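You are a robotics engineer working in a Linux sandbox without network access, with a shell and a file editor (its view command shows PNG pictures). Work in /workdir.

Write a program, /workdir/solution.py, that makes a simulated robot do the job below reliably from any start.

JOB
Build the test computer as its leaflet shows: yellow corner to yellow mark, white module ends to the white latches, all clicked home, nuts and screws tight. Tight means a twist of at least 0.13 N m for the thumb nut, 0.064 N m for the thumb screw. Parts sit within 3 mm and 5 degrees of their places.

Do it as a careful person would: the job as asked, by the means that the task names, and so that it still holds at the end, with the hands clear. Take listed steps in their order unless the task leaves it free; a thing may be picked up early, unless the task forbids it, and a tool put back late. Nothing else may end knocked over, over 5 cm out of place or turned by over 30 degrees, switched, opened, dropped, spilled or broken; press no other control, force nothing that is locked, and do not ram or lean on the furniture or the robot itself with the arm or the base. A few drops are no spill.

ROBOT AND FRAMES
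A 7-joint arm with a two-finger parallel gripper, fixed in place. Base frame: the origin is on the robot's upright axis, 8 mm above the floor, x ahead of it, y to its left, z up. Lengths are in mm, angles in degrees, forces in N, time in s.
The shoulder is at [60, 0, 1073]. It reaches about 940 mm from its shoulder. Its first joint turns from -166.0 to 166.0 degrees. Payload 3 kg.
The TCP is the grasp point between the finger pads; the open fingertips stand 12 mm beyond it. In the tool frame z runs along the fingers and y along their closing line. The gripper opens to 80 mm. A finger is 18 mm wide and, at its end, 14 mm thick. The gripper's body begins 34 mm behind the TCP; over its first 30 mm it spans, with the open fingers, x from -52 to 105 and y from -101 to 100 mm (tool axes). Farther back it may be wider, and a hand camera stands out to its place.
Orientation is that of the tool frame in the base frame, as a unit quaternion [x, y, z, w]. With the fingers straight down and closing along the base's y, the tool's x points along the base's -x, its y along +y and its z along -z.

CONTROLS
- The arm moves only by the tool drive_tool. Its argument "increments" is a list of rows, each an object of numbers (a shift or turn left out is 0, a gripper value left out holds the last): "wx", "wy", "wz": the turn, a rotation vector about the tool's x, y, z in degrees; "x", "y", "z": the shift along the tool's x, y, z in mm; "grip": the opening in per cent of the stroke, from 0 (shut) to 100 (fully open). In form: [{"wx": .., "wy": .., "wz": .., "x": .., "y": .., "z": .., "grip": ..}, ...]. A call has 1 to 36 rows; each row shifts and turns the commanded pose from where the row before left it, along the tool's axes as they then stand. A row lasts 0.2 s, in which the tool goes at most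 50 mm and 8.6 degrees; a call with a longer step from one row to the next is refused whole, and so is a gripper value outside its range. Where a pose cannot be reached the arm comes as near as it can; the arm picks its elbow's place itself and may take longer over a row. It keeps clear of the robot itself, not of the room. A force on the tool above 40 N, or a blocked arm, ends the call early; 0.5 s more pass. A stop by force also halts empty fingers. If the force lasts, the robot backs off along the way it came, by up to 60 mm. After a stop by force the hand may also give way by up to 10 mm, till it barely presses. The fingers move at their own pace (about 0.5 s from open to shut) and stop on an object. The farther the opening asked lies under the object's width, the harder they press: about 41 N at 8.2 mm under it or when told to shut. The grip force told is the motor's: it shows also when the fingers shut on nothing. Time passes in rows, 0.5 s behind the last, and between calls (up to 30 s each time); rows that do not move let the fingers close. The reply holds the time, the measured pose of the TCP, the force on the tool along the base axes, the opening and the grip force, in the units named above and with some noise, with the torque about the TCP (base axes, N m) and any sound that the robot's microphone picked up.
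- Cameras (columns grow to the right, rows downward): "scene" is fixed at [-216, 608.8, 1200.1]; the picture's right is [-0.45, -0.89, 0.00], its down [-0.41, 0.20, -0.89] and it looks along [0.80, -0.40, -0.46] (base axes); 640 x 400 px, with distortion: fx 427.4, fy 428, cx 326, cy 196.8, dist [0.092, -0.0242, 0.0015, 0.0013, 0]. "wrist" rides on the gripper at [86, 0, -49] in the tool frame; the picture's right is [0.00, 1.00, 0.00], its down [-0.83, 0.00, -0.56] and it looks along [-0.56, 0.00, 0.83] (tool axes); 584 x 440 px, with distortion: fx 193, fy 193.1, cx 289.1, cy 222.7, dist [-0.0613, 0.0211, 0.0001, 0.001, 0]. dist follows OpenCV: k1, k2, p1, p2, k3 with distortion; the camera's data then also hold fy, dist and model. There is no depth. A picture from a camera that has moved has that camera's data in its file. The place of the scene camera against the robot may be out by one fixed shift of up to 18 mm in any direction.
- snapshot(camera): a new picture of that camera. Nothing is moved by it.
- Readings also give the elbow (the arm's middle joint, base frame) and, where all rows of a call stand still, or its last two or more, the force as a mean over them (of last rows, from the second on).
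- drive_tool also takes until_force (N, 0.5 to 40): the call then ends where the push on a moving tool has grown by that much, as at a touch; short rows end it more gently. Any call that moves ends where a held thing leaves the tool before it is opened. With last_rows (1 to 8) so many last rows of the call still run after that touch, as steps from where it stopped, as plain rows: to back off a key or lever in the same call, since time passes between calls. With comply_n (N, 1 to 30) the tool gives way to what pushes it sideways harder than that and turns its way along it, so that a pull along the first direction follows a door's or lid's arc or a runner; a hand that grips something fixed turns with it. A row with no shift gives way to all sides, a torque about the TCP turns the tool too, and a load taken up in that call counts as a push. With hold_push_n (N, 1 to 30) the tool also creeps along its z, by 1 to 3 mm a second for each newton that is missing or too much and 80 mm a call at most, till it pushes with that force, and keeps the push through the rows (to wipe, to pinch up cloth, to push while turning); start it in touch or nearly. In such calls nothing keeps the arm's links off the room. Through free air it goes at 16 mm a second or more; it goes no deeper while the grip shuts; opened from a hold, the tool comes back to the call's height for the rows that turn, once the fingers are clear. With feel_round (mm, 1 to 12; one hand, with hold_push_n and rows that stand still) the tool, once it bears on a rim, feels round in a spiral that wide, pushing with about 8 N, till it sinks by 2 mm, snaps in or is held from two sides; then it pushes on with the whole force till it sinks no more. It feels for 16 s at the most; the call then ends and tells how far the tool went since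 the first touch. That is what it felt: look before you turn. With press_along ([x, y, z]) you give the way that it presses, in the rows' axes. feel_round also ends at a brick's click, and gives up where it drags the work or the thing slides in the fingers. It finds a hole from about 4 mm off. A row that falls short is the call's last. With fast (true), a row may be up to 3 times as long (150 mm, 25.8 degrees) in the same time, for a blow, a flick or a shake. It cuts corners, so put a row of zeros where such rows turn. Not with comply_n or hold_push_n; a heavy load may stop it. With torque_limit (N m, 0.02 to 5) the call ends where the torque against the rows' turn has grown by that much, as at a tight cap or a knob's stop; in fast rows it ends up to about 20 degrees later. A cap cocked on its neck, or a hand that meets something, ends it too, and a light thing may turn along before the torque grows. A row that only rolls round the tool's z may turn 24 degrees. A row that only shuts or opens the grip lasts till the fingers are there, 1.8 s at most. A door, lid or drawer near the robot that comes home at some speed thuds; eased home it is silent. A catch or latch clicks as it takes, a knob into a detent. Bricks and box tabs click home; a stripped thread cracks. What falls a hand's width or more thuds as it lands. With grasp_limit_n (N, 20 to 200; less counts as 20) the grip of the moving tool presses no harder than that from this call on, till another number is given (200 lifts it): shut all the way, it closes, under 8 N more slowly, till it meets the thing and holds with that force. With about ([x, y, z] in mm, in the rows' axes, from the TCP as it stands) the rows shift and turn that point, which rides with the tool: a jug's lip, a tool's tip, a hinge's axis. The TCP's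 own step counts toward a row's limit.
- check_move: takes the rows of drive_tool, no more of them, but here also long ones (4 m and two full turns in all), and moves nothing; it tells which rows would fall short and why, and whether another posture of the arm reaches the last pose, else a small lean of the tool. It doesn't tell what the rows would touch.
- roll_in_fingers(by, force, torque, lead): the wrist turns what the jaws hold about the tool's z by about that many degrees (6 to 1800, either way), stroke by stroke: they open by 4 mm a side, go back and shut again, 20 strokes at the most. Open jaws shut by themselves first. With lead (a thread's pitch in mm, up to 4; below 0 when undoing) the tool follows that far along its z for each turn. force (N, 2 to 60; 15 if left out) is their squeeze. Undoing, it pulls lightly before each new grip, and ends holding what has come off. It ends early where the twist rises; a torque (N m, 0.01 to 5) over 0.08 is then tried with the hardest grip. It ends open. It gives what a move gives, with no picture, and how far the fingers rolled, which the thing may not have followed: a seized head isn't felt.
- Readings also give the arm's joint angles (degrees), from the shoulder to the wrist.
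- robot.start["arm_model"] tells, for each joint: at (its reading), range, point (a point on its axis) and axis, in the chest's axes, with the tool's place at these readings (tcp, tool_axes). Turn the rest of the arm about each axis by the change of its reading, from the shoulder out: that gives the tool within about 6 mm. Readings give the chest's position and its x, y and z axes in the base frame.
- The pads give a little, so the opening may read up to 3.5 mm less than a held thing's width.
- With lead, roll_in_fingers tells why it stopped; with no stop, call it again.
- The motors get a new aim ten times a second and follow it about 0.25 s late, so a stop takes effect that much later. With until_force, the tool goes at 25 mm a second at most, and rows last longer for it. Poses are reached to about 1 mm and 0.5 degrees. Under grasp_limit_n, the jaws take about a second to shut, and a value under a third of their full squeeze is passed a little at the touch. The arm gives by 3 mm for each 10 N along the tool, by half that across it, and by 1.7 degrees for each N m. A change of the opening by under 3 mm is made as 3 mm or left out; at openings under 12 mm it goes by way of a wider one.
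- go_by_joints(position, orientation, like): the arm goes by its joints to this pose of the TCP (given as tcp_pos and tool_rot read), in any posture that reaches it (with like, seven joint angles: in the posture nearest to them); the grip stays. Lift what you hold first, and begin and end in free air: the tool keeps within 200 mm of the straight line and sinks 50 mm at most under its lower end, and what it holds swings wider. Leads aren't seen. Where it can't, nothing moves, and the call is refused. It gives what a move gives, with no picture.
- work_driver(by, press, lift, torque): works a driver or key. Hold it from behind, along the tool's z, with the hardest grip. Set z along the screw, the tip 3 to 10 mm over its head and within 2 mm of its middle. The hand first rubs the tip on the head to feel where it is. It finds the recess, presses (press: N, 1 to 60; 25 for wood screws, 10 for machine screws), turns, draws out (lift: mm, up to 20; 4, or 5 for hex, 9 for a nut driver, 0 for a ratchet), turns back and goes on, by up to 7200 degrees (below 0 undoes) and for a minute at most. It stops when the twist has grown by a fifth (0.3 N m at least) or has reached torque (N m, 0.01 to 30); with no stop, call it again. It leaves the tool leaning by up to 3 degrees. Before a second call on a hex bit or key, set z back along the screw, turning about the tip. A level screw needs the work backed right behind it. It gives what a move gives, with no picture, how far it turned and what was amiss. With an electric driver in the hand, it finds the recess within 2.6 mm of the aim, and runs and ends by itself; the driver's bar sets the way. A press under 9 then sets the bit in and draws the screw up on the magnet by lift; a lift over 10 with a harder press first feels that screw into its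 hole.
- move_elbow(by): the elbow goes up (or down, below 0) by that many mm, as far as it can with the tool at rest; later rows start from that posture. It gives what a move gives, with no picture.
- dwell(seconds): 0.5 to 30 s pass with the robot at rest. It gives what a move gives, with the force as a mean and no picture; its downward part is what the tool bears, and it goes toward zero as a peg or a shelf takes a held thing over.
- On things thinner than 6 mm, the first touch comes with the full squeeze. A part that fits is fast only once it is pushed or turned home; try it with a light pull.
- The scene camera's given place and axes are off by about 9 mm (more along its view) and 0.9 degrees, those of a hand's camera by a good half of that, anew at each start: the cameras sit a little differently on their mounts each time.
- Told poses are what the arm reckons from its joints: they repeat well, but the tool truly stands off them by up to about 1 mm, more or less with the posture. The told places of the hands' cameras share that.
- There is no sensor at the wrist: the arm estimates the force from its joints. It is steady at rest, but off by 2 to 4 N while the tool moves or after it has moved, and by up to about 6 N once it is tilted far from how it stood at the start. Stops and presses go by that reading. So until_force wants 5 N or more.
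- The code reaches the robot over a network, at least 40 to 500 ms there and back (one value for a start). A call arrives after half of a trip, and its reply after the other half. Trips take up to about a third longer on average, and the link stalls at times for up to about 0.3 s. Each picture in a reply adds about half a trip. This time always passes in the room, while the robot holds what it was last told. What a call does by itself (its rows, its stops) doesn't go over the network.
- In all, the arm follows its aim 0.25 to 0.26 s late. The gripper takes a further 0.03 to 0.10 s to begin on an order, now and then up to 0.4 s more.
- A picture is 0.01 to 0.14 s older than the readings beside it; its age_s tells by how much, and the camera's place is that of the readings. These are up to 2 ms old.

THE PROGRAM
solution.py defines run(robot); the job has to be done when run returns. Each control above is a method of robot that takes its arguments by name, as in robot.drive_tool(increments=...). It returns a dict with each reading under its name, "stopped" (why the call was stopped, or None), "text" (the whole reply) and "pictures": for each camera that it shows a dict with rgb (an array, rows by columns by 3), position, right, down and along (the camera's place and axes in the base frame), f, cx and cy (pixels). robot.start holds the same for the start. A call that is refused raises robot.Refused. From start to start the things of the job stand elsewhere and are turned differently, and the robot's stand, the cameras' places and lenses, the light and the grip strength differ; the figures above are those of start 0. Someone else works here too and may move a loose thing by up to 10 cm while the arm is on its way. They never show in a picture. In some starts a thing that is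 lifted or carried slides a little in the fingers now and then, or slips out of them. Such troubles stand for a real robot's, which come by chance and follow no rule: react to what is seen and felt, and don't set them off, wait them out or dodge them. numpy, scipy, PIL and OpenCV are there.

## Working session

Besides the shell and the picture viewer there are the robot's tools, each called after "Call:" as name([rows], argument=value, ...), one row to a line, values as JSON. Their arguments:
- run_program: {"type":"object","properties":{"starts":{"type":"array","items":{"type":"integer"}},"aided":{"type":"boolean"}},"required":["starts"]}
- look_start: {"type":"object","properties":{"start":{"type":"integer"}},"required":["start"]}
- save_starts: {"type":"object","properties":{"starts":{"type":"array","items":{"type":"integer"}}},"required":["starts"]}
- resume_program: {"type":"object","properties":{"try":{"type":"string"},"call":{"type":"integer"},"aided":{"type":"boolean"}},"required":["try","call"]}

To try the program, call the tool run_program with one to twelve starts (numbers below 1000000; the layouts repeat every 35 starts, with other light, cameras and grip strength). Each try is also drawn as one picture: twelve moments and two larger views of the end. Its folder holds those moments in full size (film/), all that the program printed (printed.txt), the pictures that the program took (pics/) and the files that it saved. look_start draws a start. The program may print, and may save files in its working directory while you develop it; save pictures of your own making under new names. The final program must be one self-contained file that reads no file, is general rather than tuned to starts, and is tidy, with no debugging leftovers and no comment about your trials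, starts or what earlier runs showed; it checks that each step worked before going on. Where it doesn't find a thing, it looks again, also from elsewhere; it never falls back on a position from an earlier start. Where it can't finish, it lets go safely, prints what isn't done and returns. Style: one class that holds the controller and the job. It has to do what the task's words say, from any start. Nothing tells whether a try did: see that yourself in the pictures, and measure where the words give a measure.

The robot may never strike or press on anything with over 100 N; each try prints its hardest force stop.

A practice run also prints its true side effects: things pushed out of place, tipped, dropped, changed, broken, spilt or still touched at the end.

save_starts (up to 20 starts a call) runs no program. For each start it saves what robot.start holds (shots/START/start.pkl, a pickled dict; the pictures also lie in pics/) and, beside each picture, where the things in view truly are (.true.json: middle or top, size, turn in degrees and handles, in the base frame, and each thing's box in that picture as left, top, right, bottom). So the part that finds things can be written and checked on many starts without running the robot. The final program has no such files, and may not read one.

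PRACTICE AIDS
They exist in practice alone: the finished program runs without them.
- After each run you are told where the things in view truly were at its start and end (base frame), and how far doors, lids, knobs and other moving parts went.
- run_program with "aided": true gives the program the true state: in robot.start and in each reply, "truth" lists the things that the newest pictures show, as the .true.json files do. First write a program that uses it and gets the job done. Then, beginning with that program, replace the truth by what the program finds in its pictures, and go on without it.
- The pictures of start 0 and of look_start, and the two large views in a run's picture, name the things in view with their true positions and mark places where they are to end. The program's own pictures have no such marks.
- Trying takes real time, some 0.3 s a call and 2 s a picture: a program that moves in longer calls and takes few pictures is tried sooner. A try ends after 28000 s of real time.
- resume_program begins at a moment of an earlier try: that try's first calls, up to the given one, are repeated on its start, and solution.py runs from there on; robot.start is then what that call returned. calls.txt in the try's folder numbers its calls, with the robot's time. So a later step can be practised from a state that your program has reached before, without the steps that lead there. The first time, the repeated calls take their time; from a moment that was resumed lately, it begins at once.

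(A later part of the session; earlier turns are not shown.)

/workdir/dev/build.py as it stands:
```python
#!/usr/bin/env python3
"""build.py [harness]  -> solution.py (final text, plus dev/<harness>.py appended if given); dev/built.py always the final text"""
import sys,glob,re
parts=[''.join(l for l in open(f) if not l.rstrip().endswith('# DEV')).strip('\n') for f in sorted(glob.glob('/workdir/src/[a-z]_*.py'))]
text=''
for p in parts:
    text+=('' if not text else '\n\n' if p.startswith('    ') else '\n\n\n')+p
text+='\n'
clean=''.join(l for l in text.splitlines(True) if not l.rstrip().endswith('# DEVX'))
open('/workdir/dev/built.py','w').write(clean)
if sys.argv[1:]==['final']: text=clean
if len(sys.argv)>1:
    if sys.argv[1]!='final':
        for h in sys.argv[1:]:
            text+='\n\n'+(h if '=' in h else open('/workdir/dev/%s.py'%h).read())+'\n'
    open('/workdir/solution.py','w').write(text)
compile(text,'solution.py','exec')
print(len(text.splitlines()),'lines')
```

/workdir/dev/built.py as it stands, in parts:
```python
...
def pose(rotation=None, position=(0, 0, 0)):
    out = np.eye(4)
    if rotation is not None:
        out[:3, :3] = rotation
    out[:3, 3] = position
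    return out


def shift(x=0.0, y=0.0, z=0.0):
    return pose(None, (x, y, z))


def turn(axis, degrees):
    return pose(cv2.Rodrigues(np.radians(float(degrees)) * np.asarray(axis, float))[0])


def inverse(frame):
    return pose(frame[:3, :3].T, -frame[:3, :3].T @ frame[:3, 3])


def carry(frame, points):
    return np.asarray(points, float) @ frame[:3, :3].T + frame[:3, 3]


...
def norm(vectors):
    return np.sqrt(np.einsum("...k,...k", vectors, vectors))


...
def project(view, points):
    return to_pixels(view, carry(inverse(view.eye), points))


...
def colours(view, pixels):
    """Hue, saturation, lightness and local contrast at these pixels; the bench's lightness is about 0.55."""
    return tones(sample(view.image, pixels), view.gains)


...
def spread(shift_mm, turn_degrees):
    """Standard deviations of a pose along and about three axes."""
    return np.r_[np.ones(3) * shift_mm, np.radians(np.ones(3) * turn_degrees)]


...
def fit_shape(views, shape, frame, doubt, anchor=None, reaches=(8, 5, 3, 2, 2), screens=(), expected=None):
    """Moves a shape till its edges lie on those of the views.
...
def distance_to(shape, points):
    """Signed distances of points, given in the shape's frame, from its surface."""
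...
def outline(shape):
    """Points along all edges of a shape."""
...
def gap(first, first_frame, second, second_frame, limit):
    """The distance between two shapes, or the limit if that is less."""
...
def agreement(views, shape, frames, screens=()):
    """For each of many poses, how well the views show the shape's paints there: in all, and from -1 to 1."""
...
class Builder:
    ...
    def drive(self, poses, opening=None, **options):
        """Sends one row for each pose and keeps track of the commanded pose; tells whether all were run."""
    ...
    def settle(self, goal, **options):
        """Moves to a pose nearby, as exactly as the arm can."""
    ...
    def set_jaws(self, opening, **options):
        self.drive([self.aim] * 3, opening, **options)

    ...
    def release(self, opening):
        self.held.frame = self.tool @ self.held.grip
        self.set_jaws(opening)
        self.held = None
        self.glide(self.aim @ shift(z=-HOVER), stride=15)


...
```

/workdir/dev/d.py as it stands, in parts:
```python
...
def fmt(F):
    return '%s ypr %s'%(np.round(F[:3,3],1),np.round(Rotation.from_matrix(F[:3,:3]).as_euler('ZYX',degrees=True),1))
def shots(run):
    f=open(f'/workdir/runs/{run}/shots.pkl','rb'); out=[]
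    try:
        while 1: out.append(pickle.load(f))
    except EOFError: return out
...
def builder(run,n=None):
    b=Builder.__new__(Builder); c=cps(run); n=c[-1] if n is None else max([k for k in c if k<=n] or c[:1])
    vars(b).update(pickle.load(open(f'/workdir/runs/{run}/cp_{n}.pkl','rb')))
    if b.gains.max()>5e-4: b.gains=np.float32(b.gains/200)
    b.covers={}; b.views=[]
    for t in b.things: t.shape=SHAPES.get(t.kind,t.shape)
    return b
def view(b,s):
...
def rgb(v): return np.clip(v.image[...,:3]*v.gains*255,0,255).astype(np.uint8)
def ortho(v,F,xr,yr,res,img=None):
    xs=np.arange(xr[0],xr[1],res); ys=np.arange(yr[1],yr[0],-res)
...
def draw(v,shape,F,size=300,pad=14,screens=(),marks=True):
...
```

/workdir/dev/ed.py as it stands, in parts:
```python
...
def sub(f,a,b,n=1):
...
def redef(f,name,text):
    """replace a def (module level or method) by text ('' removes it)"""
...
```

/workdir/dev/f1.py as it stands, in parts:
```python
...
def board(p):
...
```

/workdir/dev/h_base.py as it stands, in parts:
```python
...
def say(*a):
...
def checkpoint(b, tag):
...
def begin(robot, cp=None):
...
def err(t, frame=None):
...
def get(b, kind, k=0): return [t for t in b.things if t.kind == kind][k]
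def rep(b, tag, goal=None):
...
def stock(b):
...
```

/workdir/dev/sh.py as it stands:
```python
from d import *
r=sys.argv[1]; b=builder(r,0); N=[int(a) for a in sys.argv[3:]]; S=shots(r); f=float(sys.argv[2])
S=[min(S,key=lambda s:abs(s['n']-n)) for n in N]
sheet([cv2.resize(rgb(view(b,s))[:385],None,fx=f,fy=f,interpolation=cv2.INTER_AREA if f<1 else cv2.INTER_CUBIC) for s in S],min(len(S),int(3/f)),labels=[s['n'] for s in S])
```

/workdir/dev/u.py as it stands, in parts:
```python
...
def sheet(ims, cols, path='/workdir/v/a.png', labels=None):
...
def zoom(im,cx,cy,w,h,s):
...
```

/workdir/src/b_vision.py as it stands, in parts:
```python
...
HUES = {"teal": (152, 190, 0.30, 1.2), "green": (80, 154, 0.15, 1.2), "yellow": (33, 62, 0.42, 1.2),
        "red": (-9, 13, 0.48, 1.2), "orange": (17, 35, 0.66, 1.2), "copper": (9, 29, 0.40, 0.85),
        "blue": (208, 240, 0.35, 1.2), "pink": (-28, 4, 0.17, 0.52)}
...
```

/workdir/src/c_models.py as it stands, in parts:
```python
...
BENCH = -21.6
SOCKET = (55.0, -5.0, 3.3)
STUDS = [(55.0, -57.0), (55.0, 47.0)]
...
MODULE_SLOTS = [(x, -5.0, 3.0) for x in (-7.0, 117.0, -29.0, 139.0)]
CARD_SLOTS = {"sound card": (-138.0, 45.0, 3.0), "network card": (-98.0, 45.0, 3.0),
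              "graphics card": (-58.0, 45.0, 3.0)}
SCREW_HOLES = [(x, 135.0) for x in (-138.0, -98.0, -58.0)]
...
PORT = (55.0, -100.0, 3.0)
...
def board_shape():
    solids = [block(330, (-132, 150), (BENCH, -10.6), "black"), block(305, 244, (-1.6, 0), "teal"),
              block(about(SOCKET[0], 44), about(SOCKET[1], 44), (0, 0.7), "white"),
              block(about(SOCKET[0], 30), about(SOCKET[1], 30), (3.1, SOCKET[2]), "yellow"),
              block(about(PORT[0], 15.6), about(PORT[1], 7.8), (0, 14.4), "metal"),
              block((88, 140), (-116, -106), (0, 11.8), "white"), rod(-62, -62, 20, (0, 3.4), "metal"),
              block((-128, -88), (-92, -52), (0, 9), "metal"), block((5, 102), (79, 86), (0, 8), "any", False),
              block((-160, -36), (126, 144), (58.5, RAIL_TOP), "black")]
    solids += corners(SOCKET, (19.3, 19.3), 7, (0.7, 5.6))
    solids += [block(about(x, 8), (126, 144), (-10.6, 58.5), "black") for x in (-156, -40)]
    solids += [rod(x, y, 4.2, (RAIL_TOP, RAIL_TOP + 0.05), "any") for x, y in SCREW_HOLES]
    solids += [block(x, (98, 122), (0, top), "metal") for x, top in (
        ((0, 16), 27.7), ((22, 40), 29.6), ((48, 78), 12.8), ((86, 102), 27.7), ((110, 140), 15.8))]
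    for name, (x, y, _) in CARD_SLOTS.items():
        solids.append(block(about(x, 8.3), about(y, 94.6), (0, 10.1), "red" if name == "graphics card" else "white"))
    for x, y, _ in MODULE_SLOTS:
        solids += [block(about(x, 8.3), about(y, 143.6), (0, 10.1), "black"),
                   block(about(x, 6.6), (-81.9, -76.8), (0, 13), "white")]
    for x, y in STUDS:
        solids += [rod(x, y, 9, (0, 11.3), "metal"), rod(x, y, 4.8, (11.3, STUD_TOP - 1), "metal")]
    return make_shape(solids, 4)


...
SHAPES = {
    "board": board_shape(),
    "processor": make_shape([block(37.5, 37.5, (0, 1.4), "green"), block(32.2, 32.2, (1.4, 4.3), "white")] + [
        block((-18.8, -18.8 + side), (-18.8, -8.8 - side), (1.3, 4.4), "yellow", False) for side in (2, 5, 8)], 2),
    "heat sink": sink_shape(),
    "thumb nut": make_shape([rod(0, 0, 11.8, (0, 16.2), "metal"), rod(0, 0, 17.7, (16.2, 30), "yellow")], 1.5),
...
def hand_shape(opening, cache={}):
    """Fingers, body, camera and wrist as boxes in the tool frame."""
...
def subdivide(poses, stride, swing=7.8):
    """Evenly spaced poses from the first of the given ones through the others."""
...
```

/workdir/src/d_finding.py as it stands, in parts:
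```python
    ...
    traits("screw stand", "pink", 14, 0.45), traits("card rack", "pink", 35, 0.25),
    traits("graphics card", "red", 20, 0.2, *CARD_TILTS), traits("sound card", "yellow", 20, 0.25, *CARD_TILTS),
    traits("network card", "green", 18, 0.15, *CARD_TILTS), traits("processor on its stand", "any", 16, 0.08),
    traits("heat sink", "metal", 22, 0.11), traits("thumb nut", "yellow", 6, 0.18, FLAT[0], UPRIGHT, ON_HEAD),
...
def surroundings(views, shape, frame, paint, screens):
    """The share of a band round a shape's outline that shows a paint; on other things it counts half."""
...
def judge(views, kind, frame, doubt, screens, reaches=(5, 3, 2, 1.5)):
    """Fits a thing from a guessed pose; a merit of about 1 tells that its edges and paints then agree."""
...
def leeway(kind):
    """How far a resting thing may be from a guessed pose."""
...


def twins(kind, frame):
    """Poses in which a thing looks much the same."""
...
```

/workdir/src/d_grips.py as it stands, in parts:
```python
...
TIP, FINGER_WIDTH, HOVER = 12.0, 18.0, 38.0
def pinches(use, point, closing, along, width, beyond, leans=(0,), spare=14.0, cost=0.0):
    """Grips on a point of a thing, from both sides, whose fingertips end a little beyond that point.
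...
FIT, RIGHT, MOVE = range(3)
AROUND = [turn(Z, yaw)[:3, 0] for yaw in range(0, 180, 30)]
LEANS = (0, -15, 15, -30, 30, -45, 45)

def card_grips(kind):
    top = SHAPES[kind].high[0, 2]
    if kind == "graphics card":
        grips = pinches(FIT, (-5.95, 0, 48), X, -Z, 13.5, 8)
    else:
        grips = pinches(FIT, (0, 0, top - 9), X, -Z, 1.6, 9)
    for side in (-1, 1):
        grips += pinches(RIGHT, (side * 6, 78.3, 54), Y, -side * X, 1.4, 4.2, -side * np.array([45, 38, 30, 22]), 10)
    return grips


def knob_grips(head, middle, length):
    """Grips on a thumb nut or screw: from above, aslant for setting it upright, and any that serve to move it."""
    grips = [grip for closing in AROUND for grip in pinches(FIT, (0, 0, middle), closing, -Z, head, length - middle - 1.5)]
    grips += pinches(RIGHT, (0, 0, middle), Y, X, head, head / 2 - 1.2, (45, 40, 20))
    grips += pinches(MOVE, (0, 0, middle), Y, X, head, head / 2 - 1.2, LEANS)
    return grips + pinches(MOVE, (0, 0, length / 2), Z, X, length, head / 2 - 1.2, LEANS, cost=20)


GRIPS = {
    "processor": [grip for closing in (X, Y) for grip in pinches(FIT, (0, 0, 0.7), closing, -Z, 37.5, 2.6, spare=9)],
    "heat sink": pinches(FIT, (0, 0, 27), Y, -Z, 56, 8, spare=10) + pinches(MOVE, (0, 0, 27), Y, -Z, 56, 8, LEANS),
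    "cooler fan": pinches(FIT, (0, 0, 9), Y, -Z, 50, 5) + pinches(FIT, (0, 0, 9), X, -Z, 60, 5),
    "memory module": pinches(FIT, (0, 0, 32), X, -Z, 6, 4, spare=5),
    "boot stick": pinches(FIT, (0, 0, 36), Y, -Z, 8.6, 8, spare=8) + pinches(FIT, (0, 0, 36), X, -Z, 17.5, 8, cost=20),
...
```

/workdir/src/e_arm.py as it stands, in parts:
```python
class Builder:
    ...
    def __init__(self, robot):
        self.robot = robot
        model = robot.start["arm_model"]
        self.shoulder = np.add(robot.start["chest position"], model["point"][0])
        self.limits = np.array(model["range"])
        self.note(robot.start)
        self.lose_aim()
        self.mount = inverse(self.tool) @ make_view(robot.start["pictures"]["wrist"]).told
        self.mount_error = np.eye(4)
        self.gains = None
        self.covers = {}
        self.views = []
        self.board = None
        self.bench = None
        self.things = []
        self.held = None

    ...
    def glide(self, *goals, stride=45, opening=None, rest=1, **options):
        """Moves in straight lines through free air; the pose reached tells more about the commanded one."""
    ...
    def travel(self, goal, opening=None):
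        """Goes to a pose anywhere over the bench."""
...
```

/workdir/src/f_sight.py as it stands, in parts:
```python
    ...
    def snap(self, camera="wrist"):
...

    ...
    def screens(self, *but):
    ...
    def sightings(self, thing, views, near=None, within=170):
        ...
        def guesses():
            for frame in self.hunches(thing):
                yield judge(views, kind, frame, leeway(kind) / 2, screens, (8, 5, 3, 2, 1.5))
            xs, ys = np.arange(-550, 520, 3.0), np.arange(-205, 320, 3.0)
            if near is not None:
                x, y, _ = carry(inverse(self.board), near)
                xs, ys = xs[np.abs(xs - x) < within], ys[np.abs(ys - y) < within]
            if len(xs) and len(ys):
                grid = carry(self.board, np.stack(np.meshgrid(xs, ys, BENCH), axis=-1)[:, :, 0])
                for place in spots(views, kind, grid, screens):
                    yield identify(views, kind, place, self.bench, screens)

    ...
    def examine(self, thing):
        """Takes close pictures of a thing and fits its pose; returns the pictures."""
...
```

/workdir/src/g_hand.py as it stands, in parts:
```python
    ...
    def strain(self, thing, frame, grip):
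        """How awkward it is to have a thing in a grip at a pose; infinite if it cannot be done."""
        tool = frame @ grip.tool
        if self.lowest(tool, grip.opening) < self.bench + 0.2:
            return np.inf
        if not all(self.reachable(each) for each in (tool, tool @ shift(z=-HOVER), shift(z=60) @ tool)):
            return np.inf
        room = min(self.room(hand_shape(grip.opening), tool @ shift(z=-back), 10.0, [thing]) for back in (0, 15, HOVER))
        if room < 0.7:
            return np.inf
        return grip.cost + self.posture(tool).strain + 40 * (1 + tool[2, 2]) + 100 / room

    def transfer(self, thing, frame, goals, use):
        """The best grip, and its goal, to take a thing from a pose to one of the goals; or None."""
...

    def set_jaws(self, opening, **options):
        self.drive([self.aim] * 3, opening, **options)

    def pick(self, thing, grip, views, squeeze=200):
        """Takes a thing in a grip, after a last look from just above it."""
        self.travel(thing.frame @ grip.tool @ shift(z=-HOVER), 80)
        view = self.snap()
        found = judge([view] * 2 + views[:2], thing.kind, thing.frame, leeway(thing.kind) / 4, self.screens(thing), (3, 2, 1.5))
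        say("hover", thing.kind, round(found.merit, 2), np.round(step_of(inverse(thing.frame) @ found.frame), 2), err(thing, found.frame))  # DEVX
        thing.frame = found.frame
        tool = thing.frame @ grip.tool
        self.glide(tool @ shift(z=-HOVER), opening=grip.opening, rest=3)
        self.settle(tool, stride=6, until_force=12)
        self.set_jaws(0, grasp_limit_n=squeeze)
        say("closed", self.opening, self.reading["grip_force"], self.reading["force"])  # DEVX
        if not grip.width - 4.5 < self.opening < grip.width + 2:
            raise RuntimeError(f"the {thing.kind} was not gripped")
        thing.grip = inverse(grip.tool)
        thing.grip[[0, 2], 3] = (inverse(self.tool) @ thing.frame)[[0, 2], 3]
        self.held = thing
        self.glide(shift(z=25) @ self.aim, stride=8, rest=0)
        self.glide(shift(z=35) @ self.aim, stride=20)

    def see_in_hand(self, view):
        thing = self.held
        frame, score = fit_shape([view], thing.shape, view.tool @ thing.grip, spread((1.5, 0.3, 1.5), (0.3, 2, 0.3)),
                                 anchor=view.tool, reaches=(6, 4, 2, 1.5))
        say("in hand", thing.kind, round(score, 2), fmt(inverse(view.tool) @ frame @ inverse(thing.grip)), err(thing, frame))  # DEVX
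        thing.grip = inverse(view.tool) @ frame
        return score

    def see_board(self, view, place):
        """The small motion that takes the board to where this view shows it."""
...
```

View /workdir/v/a.png

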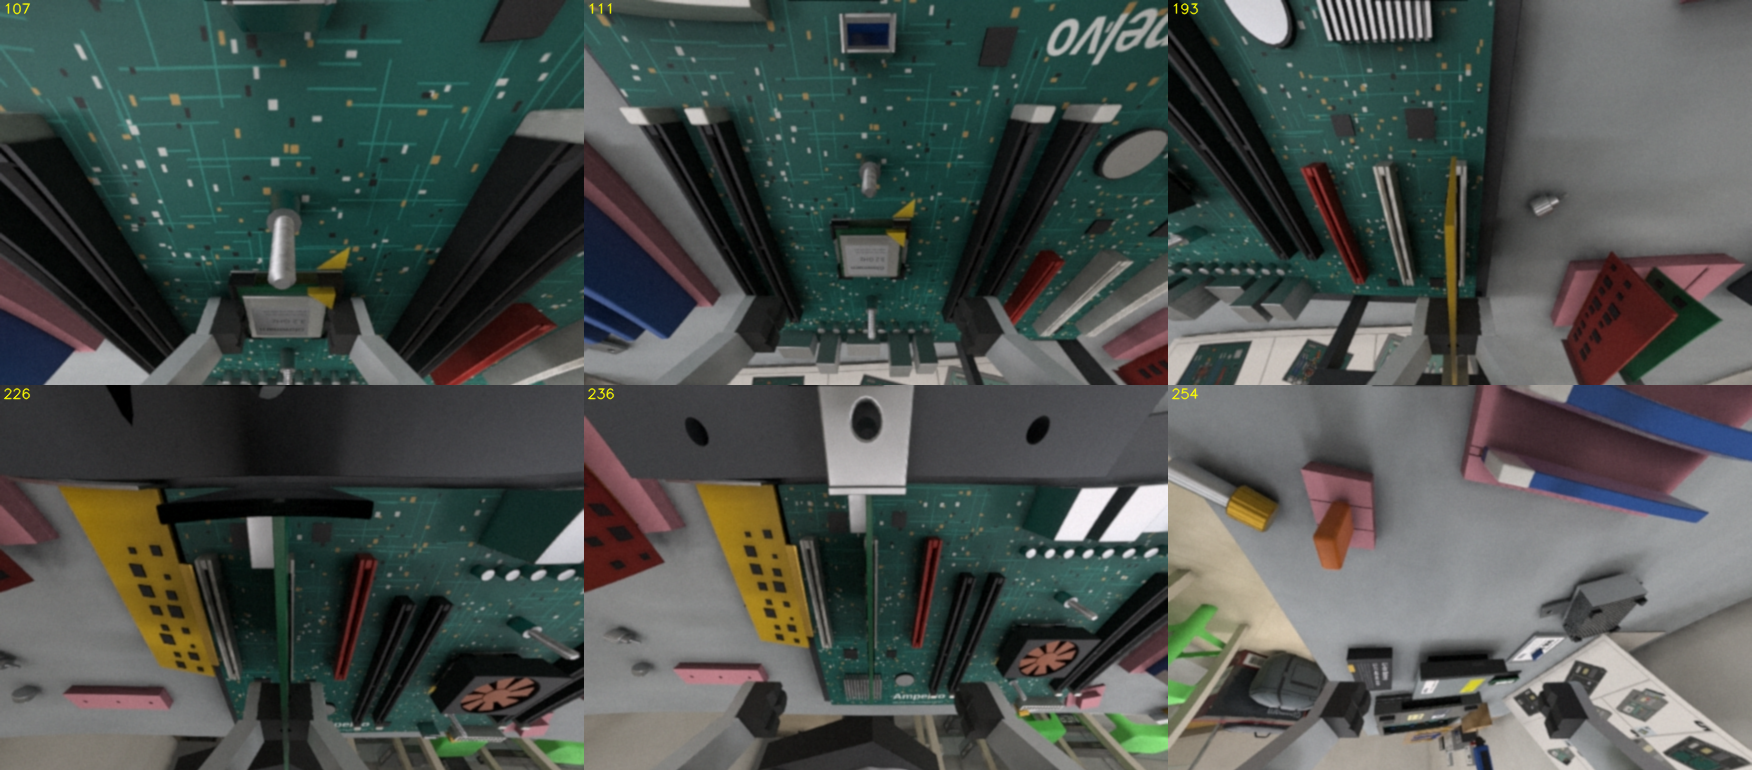

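```bash
cd /workdir && grep -h -m1 -B2 'stops so far' runs/013_start8/log.txt | sed 's/  */ /g' | cut -c1-900; grep -h '^\(10[4-9]\) ' runs/013_start8/log.txt | grep -v 'snapshot\|check_move' | sed 's/  */ /g; s/.joint angles.: \[[^]]*\]//; s/.ft_torque.: \[[^]]*\]//' | cut -c1-300; export OMP_NUM_THREADS=1; python3 - <<'E'
import sys; sys.path[:0]=['/workdir/dev']
from d import *
r='013_start8'; b=builder(r,0); S={s['n']:s for s in shots(r)}; ims=[]
def O(n,c,w,h,res=0.1,g=1.0):
    v=view(b,S[n]); o=ortho(v,b.board@shift(*c),(-w,w),(-h,h),res)[0]; o=(255*(o/255.)**(1/g)).astype(np.uint8)
    for k in range(-w,w+1): cv2.line(o,(int((k+w)/res),0),(int((k+w)/res),10 if k%5==0 else 4),(255,255,0))
    for k in range(-h,h+1): cv2.line(o,(0,int((k+h)/res)),(10 if k%5==0 else 4,int((k+h)/res)),(255,255,0))
    ims.append(o)
O(226,(-138,85,10),10,15); O(226,(-58,85,10),10,15); O(199,(-98,5,10),10,15); O(111,(55,-100,14),10,15); O(111,(-7,-70,10),10,15,g=2);O(102,(-7,-70,10),10,15,g=2); O(236,(-138,135,70.5),10,15,g=1.5);O(236,(-98,135,79),10,15)
v=view(b,S[107]); ims.append(zoom(rgb(v),283,250,66,100,3))
sheet(ims,9)
E
```

```text
107 [100] snapshot {'camera': 'wrist'} -> {}
# 107 t=122 in hand processor 0.28 [-0. 0. -0.4] ypr [-0. 0.4 0. ] ERR [-0.5 -0.8 0.4] yaw -34.0 tilt 0 z [761.0, 766.0]
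108 [101] drive_tool {'increments': '3 rows grip 58.125'} -> {'stopped': 'stopped in row 1: the force on the tool passed its limit at 52 N (the readings are from after the stop); the commanded pose is now the measured one', 't': 123.5, 'tcp_pos': [449.3, 361.4, 769.5], 'force': [-0.5, 0.5, 1.8], 'mean force': [-3.39, -2.42, 6.25], 'ft_torque': [-0.02, 0.02, 0.06], 'opening': 46.4, 'grip_force': 0.1, 'joint angles': [62.8, 31.7, -17.2, 128.2, 23.5, 23.1, -29.4], 'stops so far': '1, the hardest at 52 N', 'stopped in row 1': 'the force on the tool passed its limit at 52 N (the readings are from after the stop); the commanded pose is now the measured one'}
104 [96] drive_tool {'increments': '8 rows grip None', 'hold_push_n': 10} -> {'t': 118.8, 'tcp_pos': [448.9, 361.8, 770.6], 'force': [-3.3, -3.2, 9.4], 'mean force': [-3.43, -3.04, 8.52], , 'opening': 36.5, 'grip_force': 30.8, }
105 [98] drive_tool {'increments': '8 rows grip None', 'hold_push_n': 20} -> {'t': 121.0, 'tcp_pos': [448.9, 361.8, 770.6], 'force': [-7.5, -6.4, 21.3], 'mean force': [-7.17, -5.93, 19.56], , 'opening': 36.5, 'grip_force': 30.9, }
106 [100] drive_tool {'increments': '5 rows grip None', 'hold_push_n': 3} -> {'t': 122.5, 'tcp_pos': [448.9, 361.8, 770.6], 'force': [-2.2, -1.3, 2.4], 'mean force': [-2.7, -1.72, 4.19], , 'opening': 36.5, 'grip_force': 31.3, }
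108 [101] drive_tool {'increments': '3 rows grip 58.125'} -> {'stopped': 'stopped in row 1: the force on the tool passed its limit at 52 N (the readings are from after the stop); the commanded pose is now the measured one', 't': 123.5, 'tcp_pos': [449.3, 361.4, 769.5], 'force': [-0.5, 0.5, 1.8], 'me
109 [102] drive_tool {'increments': '4 rows grip None'} -> {'t': 124.9, 'tcp_pos': [449.0, 361.9, 807.5], 'force': [0.4, -0.7, 0.1], , 'opening': 46.4, 'grip_force': 0.1, , 'stops so far': '1, the hardest at 52 N'}
```

View /workdir/v/a.png

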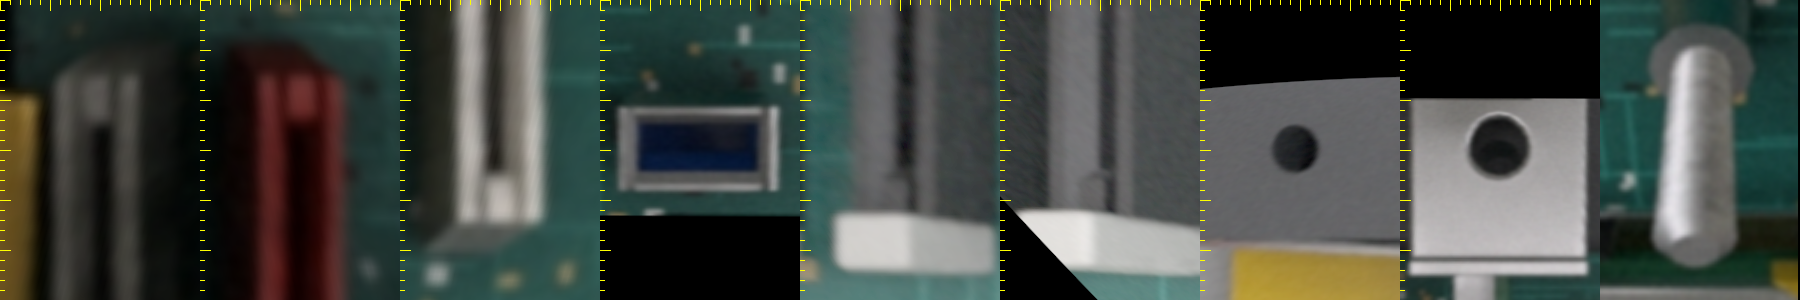

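```bash
cd /workdir
cat > dev/h_x2.py <<'E'
def run(robot):
    b = begin(robot, '013_start8/cp_225'); t = b.held; goal = b.board @ shift(*CARD_SLOTS[t.kind]); at = lambda x, y, z: goal @ shift(x, y, z) @ inverse(t.grip)
    b.settle(at(0, 2, 9)); rep(b, 'over', goal)
    for z in (7, 6, 5, 4, 3, 5, 7, 9):
        b.drive([at(0, 2, z)] * 4); rep(b, 'z%d' % z, goal)
    b.drive([at(0, 2, 5)] * 4)
    for y in (1, 0, -1, -2, -3, 0):
        b.drive([at(0, y, 5)] * 4); rep(b, 'y%d' % y, goal)
    for z in (3, 1, 0, -1, -2, -3, -4, -5, -6, -7, -8):
        if not b.drive([at(0, 0, z)] * 4): break
        rep(b, 'z%d' % z, goal)
        if b.reading['force'][2] > 28: break
    rep(b, 'last', goal); b.drive([b.tool] * 4); rep(b, 'relax', goal); b.snap()
    b.set_jaws(15); rep(b, 'open', goal); b.release(15); b.set_jaws(80); b.snap(); say(err(t, goal))
E
sed -i "s/'text', 'pictures', 'truth', \"joints allow a turn about the tool's z of\") and v is not None})/'text', 'pictures', 'truth', 'stops so far', \"joints allow a turn about the tool's z of\") and v is not None and not k.startswith('stopped ')})/" dev/h_base.py; python3 dev/build.py h_base h_x2; cat > dev/lg.sh <<'E'
#!/bin/bash
# lg.sh [run] [pattern] [width]
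d=${1:-.}; [ "$d" = . ] && d=$(ls -t /workdir/runs | head -1)
grep -h '^#' /workdir/runs/$d/log.txt | grep -E "${2:-.}" | sed 's/  */ /g; s/^# //; s/\[ /[/g; s/ \]/]/g; s/np.float64//g' | cut -c1-${3:-200}
E
chmod +x dev/lg.sh
```

```text
1561 lines
```

Call:
resume_program(try="013_start8", call=225, aided=true)

```text
start 8: the program ran to its end; ended at 302 s after 33 calls; force stops 1, the hardest at 52 N; side effects: none; picture: runs/014_start8/film.png
truly, at the start (base frame, mm): processor middle [505.0, 161.0, 751.0], turned -7.0 degrees; heat sink middle [819.0, 277.0, 756.0], turned -7.0 degrees; thumb nut middle [595.0, 54.0, 744.0], turned -156.0 degrees; thumb nut middle [427.0, 190.0, 744.0], turned -8.0 degrees; cooler fan middle [695.0, 153.0, 743.0], turned -17.0 degrees; long memory module middle [591.0, 276.0, 760.0], turned -31.0 degrees; long memory module middle [613.0, 263.0, 760.0], turned -31.0 degrees; long memory module middle [635.0, 249.0, 760.0], turned -31.0 degrees; long memory module middle [657.0, 236.0, 760.0], turned -31.0 degrees; graphics card middle [271.0, 678.0, 776.0], turned -30.0 degrees; network card middle [237.0, 710.0, 776.0], turned -30.0 degrees; sound card middle [196.0, 728.0, 776.0], turned -30.0 degrees; thumb screw middle [38.0, 556.0, 742.0], turned -159.0 degrees; thumb screw middle [93.0, 590.0, 742.0], turned -67.0 degrees; thumb screw middle [256.0, 537.0, 742.0], turned 179.0 degrees; boot stick middle [622.0, 99.0, 763.0], turned -34.0 degrees
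truly, at the end (base frame, mm): heat sink middle [819.0, 277.0, 756.0], turned -7.0 degrees; thumb nut middle [595.0, 54.0, 744.0], turned -156.0 degrees; thumb nut middle [427.0, 190.0, 744.0], turned -8.0 degrees; cooler fan middle [448.0, 363.0, 773.0], turned 145.0 degrees; long memory module middle [591.0, 276.0, 760.0], turned -31.0 degrees; long memory module middle [613.0, 263.0, 760.0], turned -31.0 degrees; long memory module middle [635.0, 249.0, 760.0], turned -31.0 degrees; long memory module middle [657.0, 236.0, 760.0], turned -31.0 degrees; graphics card middle [271.0, 678.0, 776.0], turned -30.0 degrees; network card middle [365.0, 510.0, 801.0], turned -34.0 degrees; sound card middle [292.0, 556.0, 754.0], turned 147.0 degrees; thumb screw middle [38.0, 556.0, 742.0], turned -159.0 degrees; thumb screw middle [93.0, 590.0, 742.0], turned -67.0 degrees; boot stick middle [622.0, 99.0, 763.0], turned -34.0 degrees; mainboard test frame middle [411.0, 404.0, 782.0], turned -34.0 degrees; pink screw stand middle [121.0, 494.0, 741.0], turned -34.0 degrees
```

```bash
cd /workdir; dev/lg.sh
```

```text
226 t=261 over [-0.5 1.6 9.] ypr [-0.1 0.1 0.] F [-1.5, -0.2, -1.8] T [-0.03, -0.1, 0.01] op 2.0 {}
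227 t=262 z7 [-0.2 2.3 8.4] ypr [-0.1 0.1 0.3] F [-3.03, -2.38, 2.29] T [0.08, -0.22, 0.03] op 2.0 {}
228 t=264 z6 [-0.4 2.3 8.3] ypr [-0.1 0.3 0.4] F [-2.46, -2.09, 2.96] T [0.14, -0.23, -0.01] op 2.0 {}
229 t=265 z5 [-0.3 2.5 8.1] ypr [-0.1 0.2 0.6] F [-3.24, -3.72, 5.25] T [0.11, -0.22, 0.04] op 2.0 {}
230 t=267 z4 [-0.2 2.6 8.] ypr [-0.1 0.1 0.7] F [-3.96, -4.93, 7.67] T [0.22, -0.29, -0.01] op 2.0 {}
231 t=268 z3 [-0.1 2.6 7.7] ypr [-0.1 0.1 0.7] F [-4.61, -5.92, 9.78] T [0.19, -0.28, -0.06] op 2.0 {}
232 t=269 z5 [-0.1 2.6 7.6] ypr [-0.1 0.1 0.7] F [-3.54, -4.39, 5.54] T [0.27, -0.32, 0.04] op 2.0 {}
233 t=271 z7 [-0.2 2.2 7.8] ypr [-0.1 0.2 0.3] F [-1.83, -2.19, 2.1] T [0.12, -0.15, 0.01] op 2.0 {}
234 t=272 z9 [-0. 2.2 8.9] ypr [-0.1 0.1 0.] F [-0.78, -0.38, -0.27] T [-0.01, -0.13, 0.02] op 2.0 {}
236 t=275 y1 [0.1 2.4 7.3] ypr [-0.2 0.1 0.5] F [-0.85, -0.85, 5.75] T [0.09, -0.22, 0.01] op 2.0 {}
237 t=276 y0 [-0.2 1.5 7.4] ypr [-0.1 0.2 0.5] F [-0.13, 1.24, 3.6] T [0.16, -0.14, -0.03] op 2.0 {}
238 t=278 y-1 [-0.3 0.6 7.2] ypr [-0.1 0.2 0.5] F [0.67, 1.33, 3.22] T [0.19, -0.05, -0.04] op 2.0 {}
239 t=279 y-2 [-0.3 -0.2 6.7] ypr [-0.1 0.3 0.4] F [1.87, 2.0, 2.16] T [0.28, 0.07, -0.04] op 2.0 {}
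240 t=280 y-3 [-0.3 -0.4 6.7] ypr [-0.1 0.2 0.5] F [2.56, 3.05, 2.42] T [0.29, -0.01, -0.06] op 2.0 {}
241 t=282 y0 [-0.3 -0.4 6.7] ypr [-0.1 0.2 -0.2] F [-1.87, -1.24, 5.25] T [-0.03, 0.06, -0.02] op 2.0 {}
242 t=283 z3 [-0.3 -0.3 6.7] ypr [-0.1 0.2 -0.] F [-3.18, -3.22, 7.76] T [-0.04, 0.08, -0.01] op 2.0 {}
243 t=284 z1 [-0.3 -0.2 6.7] ypr [-0.1 0.2 0.1] F [-4.54, -5.16, 12.23] T [-0.03, 0.07, -0.03] op 2.0 {}
244 t=286 z0 [-0.3 -0.1 6.6] ypr [-0.1 0.2 0.3] F [-5.12, -6.16, 14.44] T [0.11, -0.04, -0.07] op 2.0 {}
245 t=287 z-1 [-0.3 -0.1 6.6] ypr [-0.1 0.2 0.3] F [-5.66, -7.1, 16.69] T [0.0, 0.03, -0.05] op 2.0 {}
246 t=288 z-2 [-0.3 -0. 6.6] ypr [-0.1 0.2 0.4] F [-6.19, -7.99, 18.97] T [0.04, 0.02, -0.04] op 2.0 {}
247 t=290 z-3 [-0.2 -0. 6.5] ypr [-0.1 0.1 0.3] F [-6.77, -8.91, 21.19] T [0.0, -0.01, -0.06] op 2.0 {}
248 t=291 z-4 [-0.3 0. 6.5] ypr [-0.1 0.1 0.5] F [-7.34, -9.84, 23.42] T [0.02, -0.02, -0.04] op 2.0 {}
249 t=292 z-5 [-0.2 0. 6.4] ypr [-0.1 0.1 0.6] F [-7.9, -10.9, 25.72] T [0.08, -0.02, -0.03] op 2.0 {}
250 t=294 z-6 [-0.4 0. 6.3] ypr [-0.1 0.2 0.6] F [-8.65, -12.03, 27.88] T [0.12, -0.11, 0.01] op 2.0 {}
251 t=295 z-7 [-0.4 -0.1 6.1] ypr [-0.1 0.2 0.6] F [-9.27, -12.88, 30.07] T [0.11, -0.08, -0.07] op 2.0 {}
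251 t=295 last [-0.4 -0.1 6.1] ypr [-0.1 0.2 0.6] F [-9.27, -12.88, 30.07] T [0.11, -0.08, -0.07] op 2.0 {}
252 t=296 relax [-0.4 -0.1 6.1] ypr [-0.1 0.2 0.6] F [-0.21, 0.32, 0.22] T [0.02, -0.01, -0.01] op 2.0 {}
254 t=298 open [-0.4 -0.1 6.2] ypr [-0.1 0.2 0.6] F [-0.13, 0.36, -0.28] T [0.02, -0.02, -0.02] op 15.1 {}
258 t=302 ERR [0.2 0.6 -7.1] yaw -34.0 tilt 2 z [763.0, 838.0]
```

```bash
cd /workdir && export OMP_NUM_THREADS=1 OPENBLAS_NUM_THREADS=1
python3 - <<'E'
import sys; sys.path[:0]=['/workdir/dev']
from ed import *
S='f_sight.py'; F='d_finding.py'; G='d_grips.py'; M='c_models.py'
sub(M,'SOCKET = (55.0, -5.0, 3.3)','SOCKET = (55.0, -5.0, 4.0)')
sub(M,'(3.1, SOCKET[2])','(3.1, 3.5)')
sub(F,'"red", 20, 0.2,','"red", 20, 0.16,'); sub(F,'"yellow", 20, 0.25,','"yellow", 20, 0.19,'); sub(F,'"green", 18, 0.15,','"green", 18, 0.11,')
sub(S,'''                yield judge(views, kind, frame, leeway(kind) / 2, screens, (8, 5, 3, 2, 1.5))
''','''                yield max((judge(views, kind, each, leeway(kind) / 2, screens, (8, 5, 3, 2, 1.5))
                           for each in [frame] + twins(kind, frame)), key=lambda each: each.merit)
''')
redef(G,'card_grips','''
def card_grips(kind):
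    """A standing card is taken by its faces; a lying one by its bracket, or by its edges to move it."""
    top = SHAPES[kind].high[0, 2]
    middle, width, upper = (-5.95, 13.5, 56.0) if kind == "graphics card" else (0.0, 1.6, top)
    grips = [grip for depth, spare, cost in ((8, 12, 0), (6, 7, 25))
             for grip in pinches(FIT, (middle, 0, upper - depth), X, -Z, width, depth, spare=spare, cost=cost)]
    for grip in grips:
        grip.cost += 40 * (grip.tool[1, 0] > 0)
    for side in (-1, 1):
        grips += pinches(RIGHT, (side * 6, 78.3, 54), Y, -side * X, 1.4, 4.2, -side * np.array([45, 38, 30, 22]), 10)
    return grips
''')
redef(G,'knob_grips','''
def knob_grips(head, middle, length):
    """Grips on a thumb nut or screw: from above, aslant so that it can be set upright, and any that move it."""
    grips = [grip for closing in AROUND for grip in pinches(FIT, (0, 0, middle), closing, -Z, head, length - middle - 1.5)]
    grips += pinches(FIT, (0, 0, middle), Y, X, head, head / 2 - 1.2, (49, 44, 20))
    grips += pinches(MOVE, (0, 0, middle), Y, X, head, head / 2 - 1.2, LEANS)
    return grips + pinches(MOVE, (0, 0, length / 2), Z, X, length, head / 2 - 1.2, LEANS, cost=20)
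''')
sub(G,'pinches(FIT, (0, 0, 0.7), closing, -Z, 37.5, 2.6, spare=9)','pinches(FIT, (0, 0, 1.5), closing, -Z, 37.5, 2.2, spare=9)')
sub(G,'''pinches(FIT, (0, 0, 27), Y, -Z, 56, 8, spare=10) + pinches(MOVE, (0, 0, 27), Y, -Z, 56, 8, LEANS),''','''pinches(FIT, (0, 0, 27), Y, -Z, 56, 8, spare=10) + pinches(MOVE, (0, 0, 26), Y, -Z, 56, 10, LEANS) + [
        grip for y in (-44, 44) for grip in pinches(MOVE, (0, y, 5.2), X, -Z, 21.5, 4.2, LEANS, cost=60)],''')
sub(G,'pinches(FIT, (0, 0, 32), X, -Z, 6, 4, spare=5)','pinches(FIT, (0, 0, 34), X, -Z, 6, 3.8, spare=6)')
open('/workdir/src/'+G,'a').write('''GRIPS = {kind: [grip for grip in grips if gap(SHAPES[kind], np.eye(4), hand_shape(grip.opening), grip.tool, 1.0) > 0.3]
         for kind, grips in GRIPS.items()}

# How a part goes in: the heights over its seat to come in at and at which it meets it, the push, a slot's half length.
ENTRIES = {kind: Record(**dict(zip(("high", "mouth", "push", "half"), values))) for kind, values in {
    "processor": (25, 2.5, 5, 0), "heat sink": (36, 18, 6, 0), "cooler fan": (25, 5, 26, 0),
    "memory module": (45, 7, 26, 66.5), "boot stick": (35, 11.5, 26, 0), "thumb nut": (40, 16, 5, 0),
    "thumb screw": (35, 7.3, 5, 0), **{kind: (75, 7, 26, 42) for kind in CARD_SLOTS}}.items()}
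''')
H='g_hand.py'
sub(H,'''        room = min(self.room(hand_shape(grip.opening), tool @ shift(z=-back), 10.0, [thing]) for back in (0, 15, HOVER))
''','''        mates = [each for each in self.things if each is thing or each.kind == thing.kind == "memory module"]
        room = min(self.room(hand_shape(grip.opening), tool @ shift(z=-back), 10.0, mates) for back in (0, 15, HOVER))
''')
sub(H,'''    def set_jaws(''','''    def free_places(self, thing, frame):
        """Groups of poses in which a thing could lie as it does, at free places well within reach."""
        grid = carry(self.board, [(x, y, BENCH) for x in range(-450, 481, 15) for y in range(-165, 200, 15)])
        room = np.min([distance_to(other.shape, carry(inverse(other.frame), grid + 5 * Z))
                       for other in self.things if other is not thing and other.frame is not None], axis=0)
        inside = carry(inverse(self.board), grid)[:, 1] - self.edge
        worth = (np.minimum(room, 70) + np.minimum(inside, 40 + thing.shape.size.max() / 3)
                 - np.abs(norm((grid - self.shoulder)[:, :2]) - 520) / 6)
        centred = shift(*-carry(frame, thing.shape.middle)[:2], -carry(frame, outline(thing.shape))[:, 2].min()) @ frame
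        for _ in range(12):
            place = grid[np.argmax(worth)]
            worth[norm(grid - place) < 50] = -np.inf
            frames = [shift(*place) @ turn(Z, yaw) @ centred for yaw in range(0, 360, 20)]
            yield [each for each in frames if self.room(thing.shape, each, 15.0, [thing]) > 12 and carry(
                inverse(self.board) @ each, outline(thing.shape))[:, 1].min() > self.edge + 15]

    def plan(self, thing, seats):
        """The next move of a thing: to one of its seats if that can be done, else to a handier place."""
        move = self.transfer(thing, thing.frame, seats, FIT)
        if move:
            return move
        for goals in self.free_places(thing, thing.frame):
            onward = [(self.transfer(thing, goal, seats, FIT), goal) for goal in goals]
            onward = sorted((each for each in onward if each[0]), key=lambda each: each[0].cost)
            for _, goal in onward:
                move = self.transfer(thing, thing.frame, [goal], MOVE)
                if move:
                    return move
        raise RuntimeError(f"no grip on the {thing.kind} is in reach")

    def set_jaws(''')
sub('e_arm.py','        self.bench = None\n','        self.bench = None\n        self.edge = -195.0\n')
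sub(H,'spread((1.5, 0.3, 1.5), (0.3, 2, 0.3))','spread((0.6, 0.05, 0.6), (0.05, 0.8, 0.05))')
sub(H,'self.settle(tool, stride=6, until_force=12)','self.settle(tool, stride=6, until_force=12)')
redef(H,'bring','''
    def sight(self, goal):
        """Looks at the held thing and the board; returns the goal as the camera sees it from here."""
        view = self.snap()
        self.see_in_hand(view)
        return self.see_board(view, goal[:3, 3]) @ goal

    def lead(self, *frames, stride=2.0):
        """Leads the held thing slowly through poses, in or near touch; returns the force on it."""
        tools = [frame @ inverse(self.held.grip) for frame in frames]
        return self.creep(subdivide([self.aim, *tools], stride, 1.0))

    def creep(self, tools):
        if not self.drive(tools + tools[-1:] * 2):
            raise RuntimeError("the hand met something")
        return np.subtract(self.reading["force"], self.unloaded)

    def weigh(self):
        self.drive([self.aim] * 2)
        self.unloaded = np.array(self.reading["mean force"])

    def height_over(self, goal):
        return (inverse(goal) @ self.tool @ self.held.grip)[2, 3]

    def press(self, force):
        """Pushes straight down, giving way sideward, till the force is reached; then eases off."""
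        load = np.subtract(self.reading["force"], self.unloaded)
        for _ in range(12):
            if load[2] > force - 1:
                break
            step = np.r_[load[:2] / 3.5, -np.clip((force - load[2]) / 2.2, 1, 4)]
            load = self.creep([shift(*step * share) @ self.aim for share in (0.5, 1)])
            rep(self, "press", self.dbg)  # DEVX
        self.creep(subdivide([self.aim, pose(self.aim[:3, :3], self.tool[:3, 3])], 5))

    def slot_in(self, goal, entry):
        """Sets a long edge into its slot: one end first, against the slot's end, then the other."""
        def tipped(across, along, height, rise):
            return (goal @ shift(across, along - entry.half, entry.mouth + height)
                    @ turn(X, np.degrees(rise / entry.half / 2)) @ shift(y=entry.half))

        for across, along in ((0, 0), (0, 1.5), (0, -1.5), (1.5, 0), (-1.5, 0)):
            self.lead(tipped(across, along + 1.6, 2, 5), tipped(across, along + 1.6, -2.6, 5))
            rep(self, "end in", goal)  # DEVX
            self.lead(tipped(across, along - 1.2, -2.6, 5), stride=1)
            rep(self, "end back", goal)  # DEVX
            self.lead(tipped(across, along - 1.2, -2.6, 0), tipped(across, along, -4.5, 0), stride=1)
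            rep(self, "level", goal)  # DEVX
            self.see_in_hand(self.snap())
            seen = inverse(goal) @ self.tool @ self.held.grip
            if seen[2, 3] + abs(seen[2, 1]) * entry.half < entry.mouth - 1.2:
                return
            self.lead(tipped(0, 0, 4, 0))
        raise RuntimeError(f"the {self.held.kind} did not go into its slot")

    def peg_in(self, goal, entry):
        """Sets a part on its seat, trying round about till it sinks in."""
        for x, y in sorted(itertools.product(range(-2, 3), repeat=2), key=lambda each: np.hypot(*each))[:21]:
            self.lead(goal @ shift(x, y, entry.mouth + 1.5), goal @ shift(x, y, entry.mouth - 3.5), stride=1.5)
            rep(self, "peg %d %d" % (x, y), goal)  # DEVX
            if self.height_over(goal) < entry.mouth - 1.8:
                return
            self.lead(goal @ shift(x, y, entry.mouth + 1.5), stride=5)
        raise RuntimeError(f"the {self.held.kind} did not go onto its seat")

    def insert(self, seat, entry):
        """Brings the held part to its seat and pushes it in."""
        self.travel(seat @ shift(0, -3 * bool(entry.half), entry.high) @ inverse(self.held.grip))
        goal = self.sight(seat)
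        self.settle(goal @ shift(0, -3 * bool(entry.half), entry.mouth + 6) @ inverse(self.held.grip), stride=10)
        self.weigh()
        checkpoint(self, "over " + self.held.kind)  # DEVX
        goal = self.sight(seat)
        self.dbg = goal  # DEVX
        (self.slot_in if entry.half else self.peg_in)(goal, entry)
        self.press(entry.push)
        rep(self, "eased", goal)  # DEVX

    def put_down(self, goal):
        self.travel(shift(z=40) @ goal @ inverse(self.held.grip))
        self.see_in_hand(self.snap())
        self.glide(shift(z=5) @ goal @ inverse(self.held.grip), stride=10)
        self.weigh()
        self.dbg = goal  # DEVX
        self.lead(goal)
        self.press(3)
''')
E
cat > dev/h_x1.py <<'E'
def one(b, t, seats):
    for _ in range(3):
        vs = b.examine(t); t0 = time.process_time(); m = b.plan(t, seats); say('PLAN', t.kind, m.grip.use, round(m.cost), fmt(m.grip.tool), '->', fmt(inverse(b.board) @ m.goal), round(time.process_time() - t0, 1))
        b.pick(t, m.grip, vs); b.see_in_hand(b.snap())
        if m.grip.use == FIT: b.insert(m.goal, ENTRIES[t.kind])
        else: b.put_down(m.goal)
        b.release(m.grip.opening); b.set_jaws(80); checkpoint(b, t.kind); b.snap(); say('END', t.kind, err(t, m.goal), 'board z', round(b.board[2, 3], 1))
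        if m.grip.use == FIT: return
def run(robot):
    b = begin(robot); stock(b); B = b.board
    sink = B @ shift(55, -5, 8.4)
    jobs = [(get(b, 'processor'), [B @ shift(*SOCKET)]), (get(b, 'heat sink'), [sink, sink @ turn(Z, 180)])]
    jobs += [(get(b, 'memory module', k), [B @ shift(*MODULE_SLOTS[k])]) for k in (0, 2)]
    jobs += [(get(b, k), [B @ shift(*v)]) for k, v in CARD_SLOTS.items()]
    jobs += [(get(b, 'boot stick'), [B @ shift(*PORT) @ turn(Z, 0 if get(b, 'boot stick').frame[:3, 0] @ B[:3, 0] > 0 else 180)])]
    jobs += [(get(b, 'thumb screw'), [B @ shift(*SCREW_HOLES[1], 72) @ turn(Z, a) for a in range(0, 360, 20)])]
    jobs += [(get(b, 'thumb nut'), [B @ shift(*STUDS[1], 14.8) @ turn(Z, a) for a in range(0, 360, 20)])]
    for j in jobs:
        try: one(b, *j)
        except RuntimeError as e:
            say('FAIL', j[0].kind, e)
            if b.held: return
E
python3 dev/build.py h_base h_x1; python3 - <<'E'
import sys; sys.path[:0]=['/workdir/dev']
from d import *
ims=[]
for r,lo,hi in (('013_start8',245,254),('012_start22',69,78),('012_start2',69,78)):
    b=builder(r,250 if '13' in r else None); vs=[view(b,s) for s in shots(r) if lo<s['n']<=hi]; t=[t for t in b.things if t.kind=='boot stick'][0]; sc=b.screens(t)
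    print(fit_shape(vs,t.shape,t.frame,leeway(t.kind),screens=sc)[1],agreement(vs,t.shape,t.frame[None],sc)[1],surroundings(vs,t.shape,t.frame,'orange',sc),[colours(v,project(v,carry(t.frame,[(0,0,30)])))[:3,0] for v in vs])
    ims+=[draw(v,t.shape,t.frame,200,24,sc) for v in vs]
sheet(ims,9)
E
```

```text
1692 lines
0.15298021894104802 [0.08] 0.0 [array([24.38,  0.71,  0.79], dtype=float32), array([22.82,  0.78,  0.59], dtype=float32), array([21.97,  0.72,  0.45], dtype=float32)]
0.14468375406813908 [0.33] 0.0 [array([23.35,  0.75,  0.67], dtype=float32), array([21.39,  0.71,  0.49], dtype=float32), array([21.63,  0.76,  0.42], dtype=float32)]
0.19414560837770417 [0.34] 0.0 [array([22.44,  0.75,  0.7 ], dtype=float32), array([23.22,  0.79,  0.46], dtype=float32), array([21.88,  0.76,  0.39], dtype=float32)]
```

View /workdir/v/a.png

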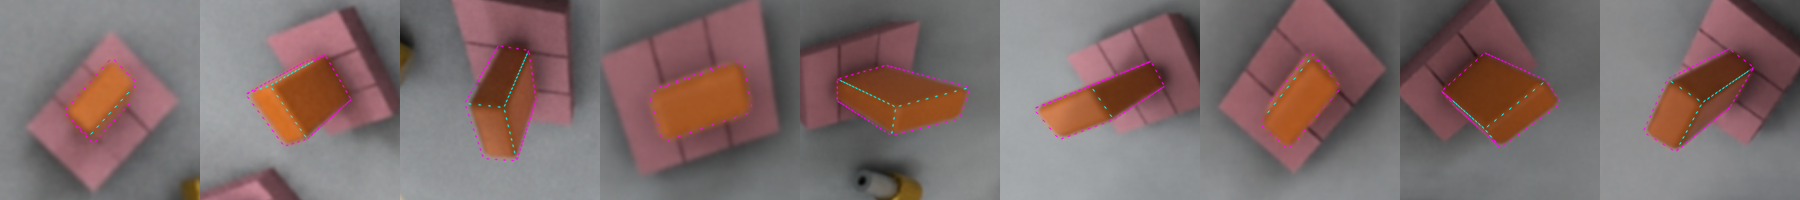

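```bash
cd /workdir && sed -i 's/"orange": (17, 35, 0.66, 1.2)/"orange": (14, 32, 0.56, 1.2)/' src/b_vision.py && python3 dev/build.py h_base h_x1
```

```text
1692 lines
```

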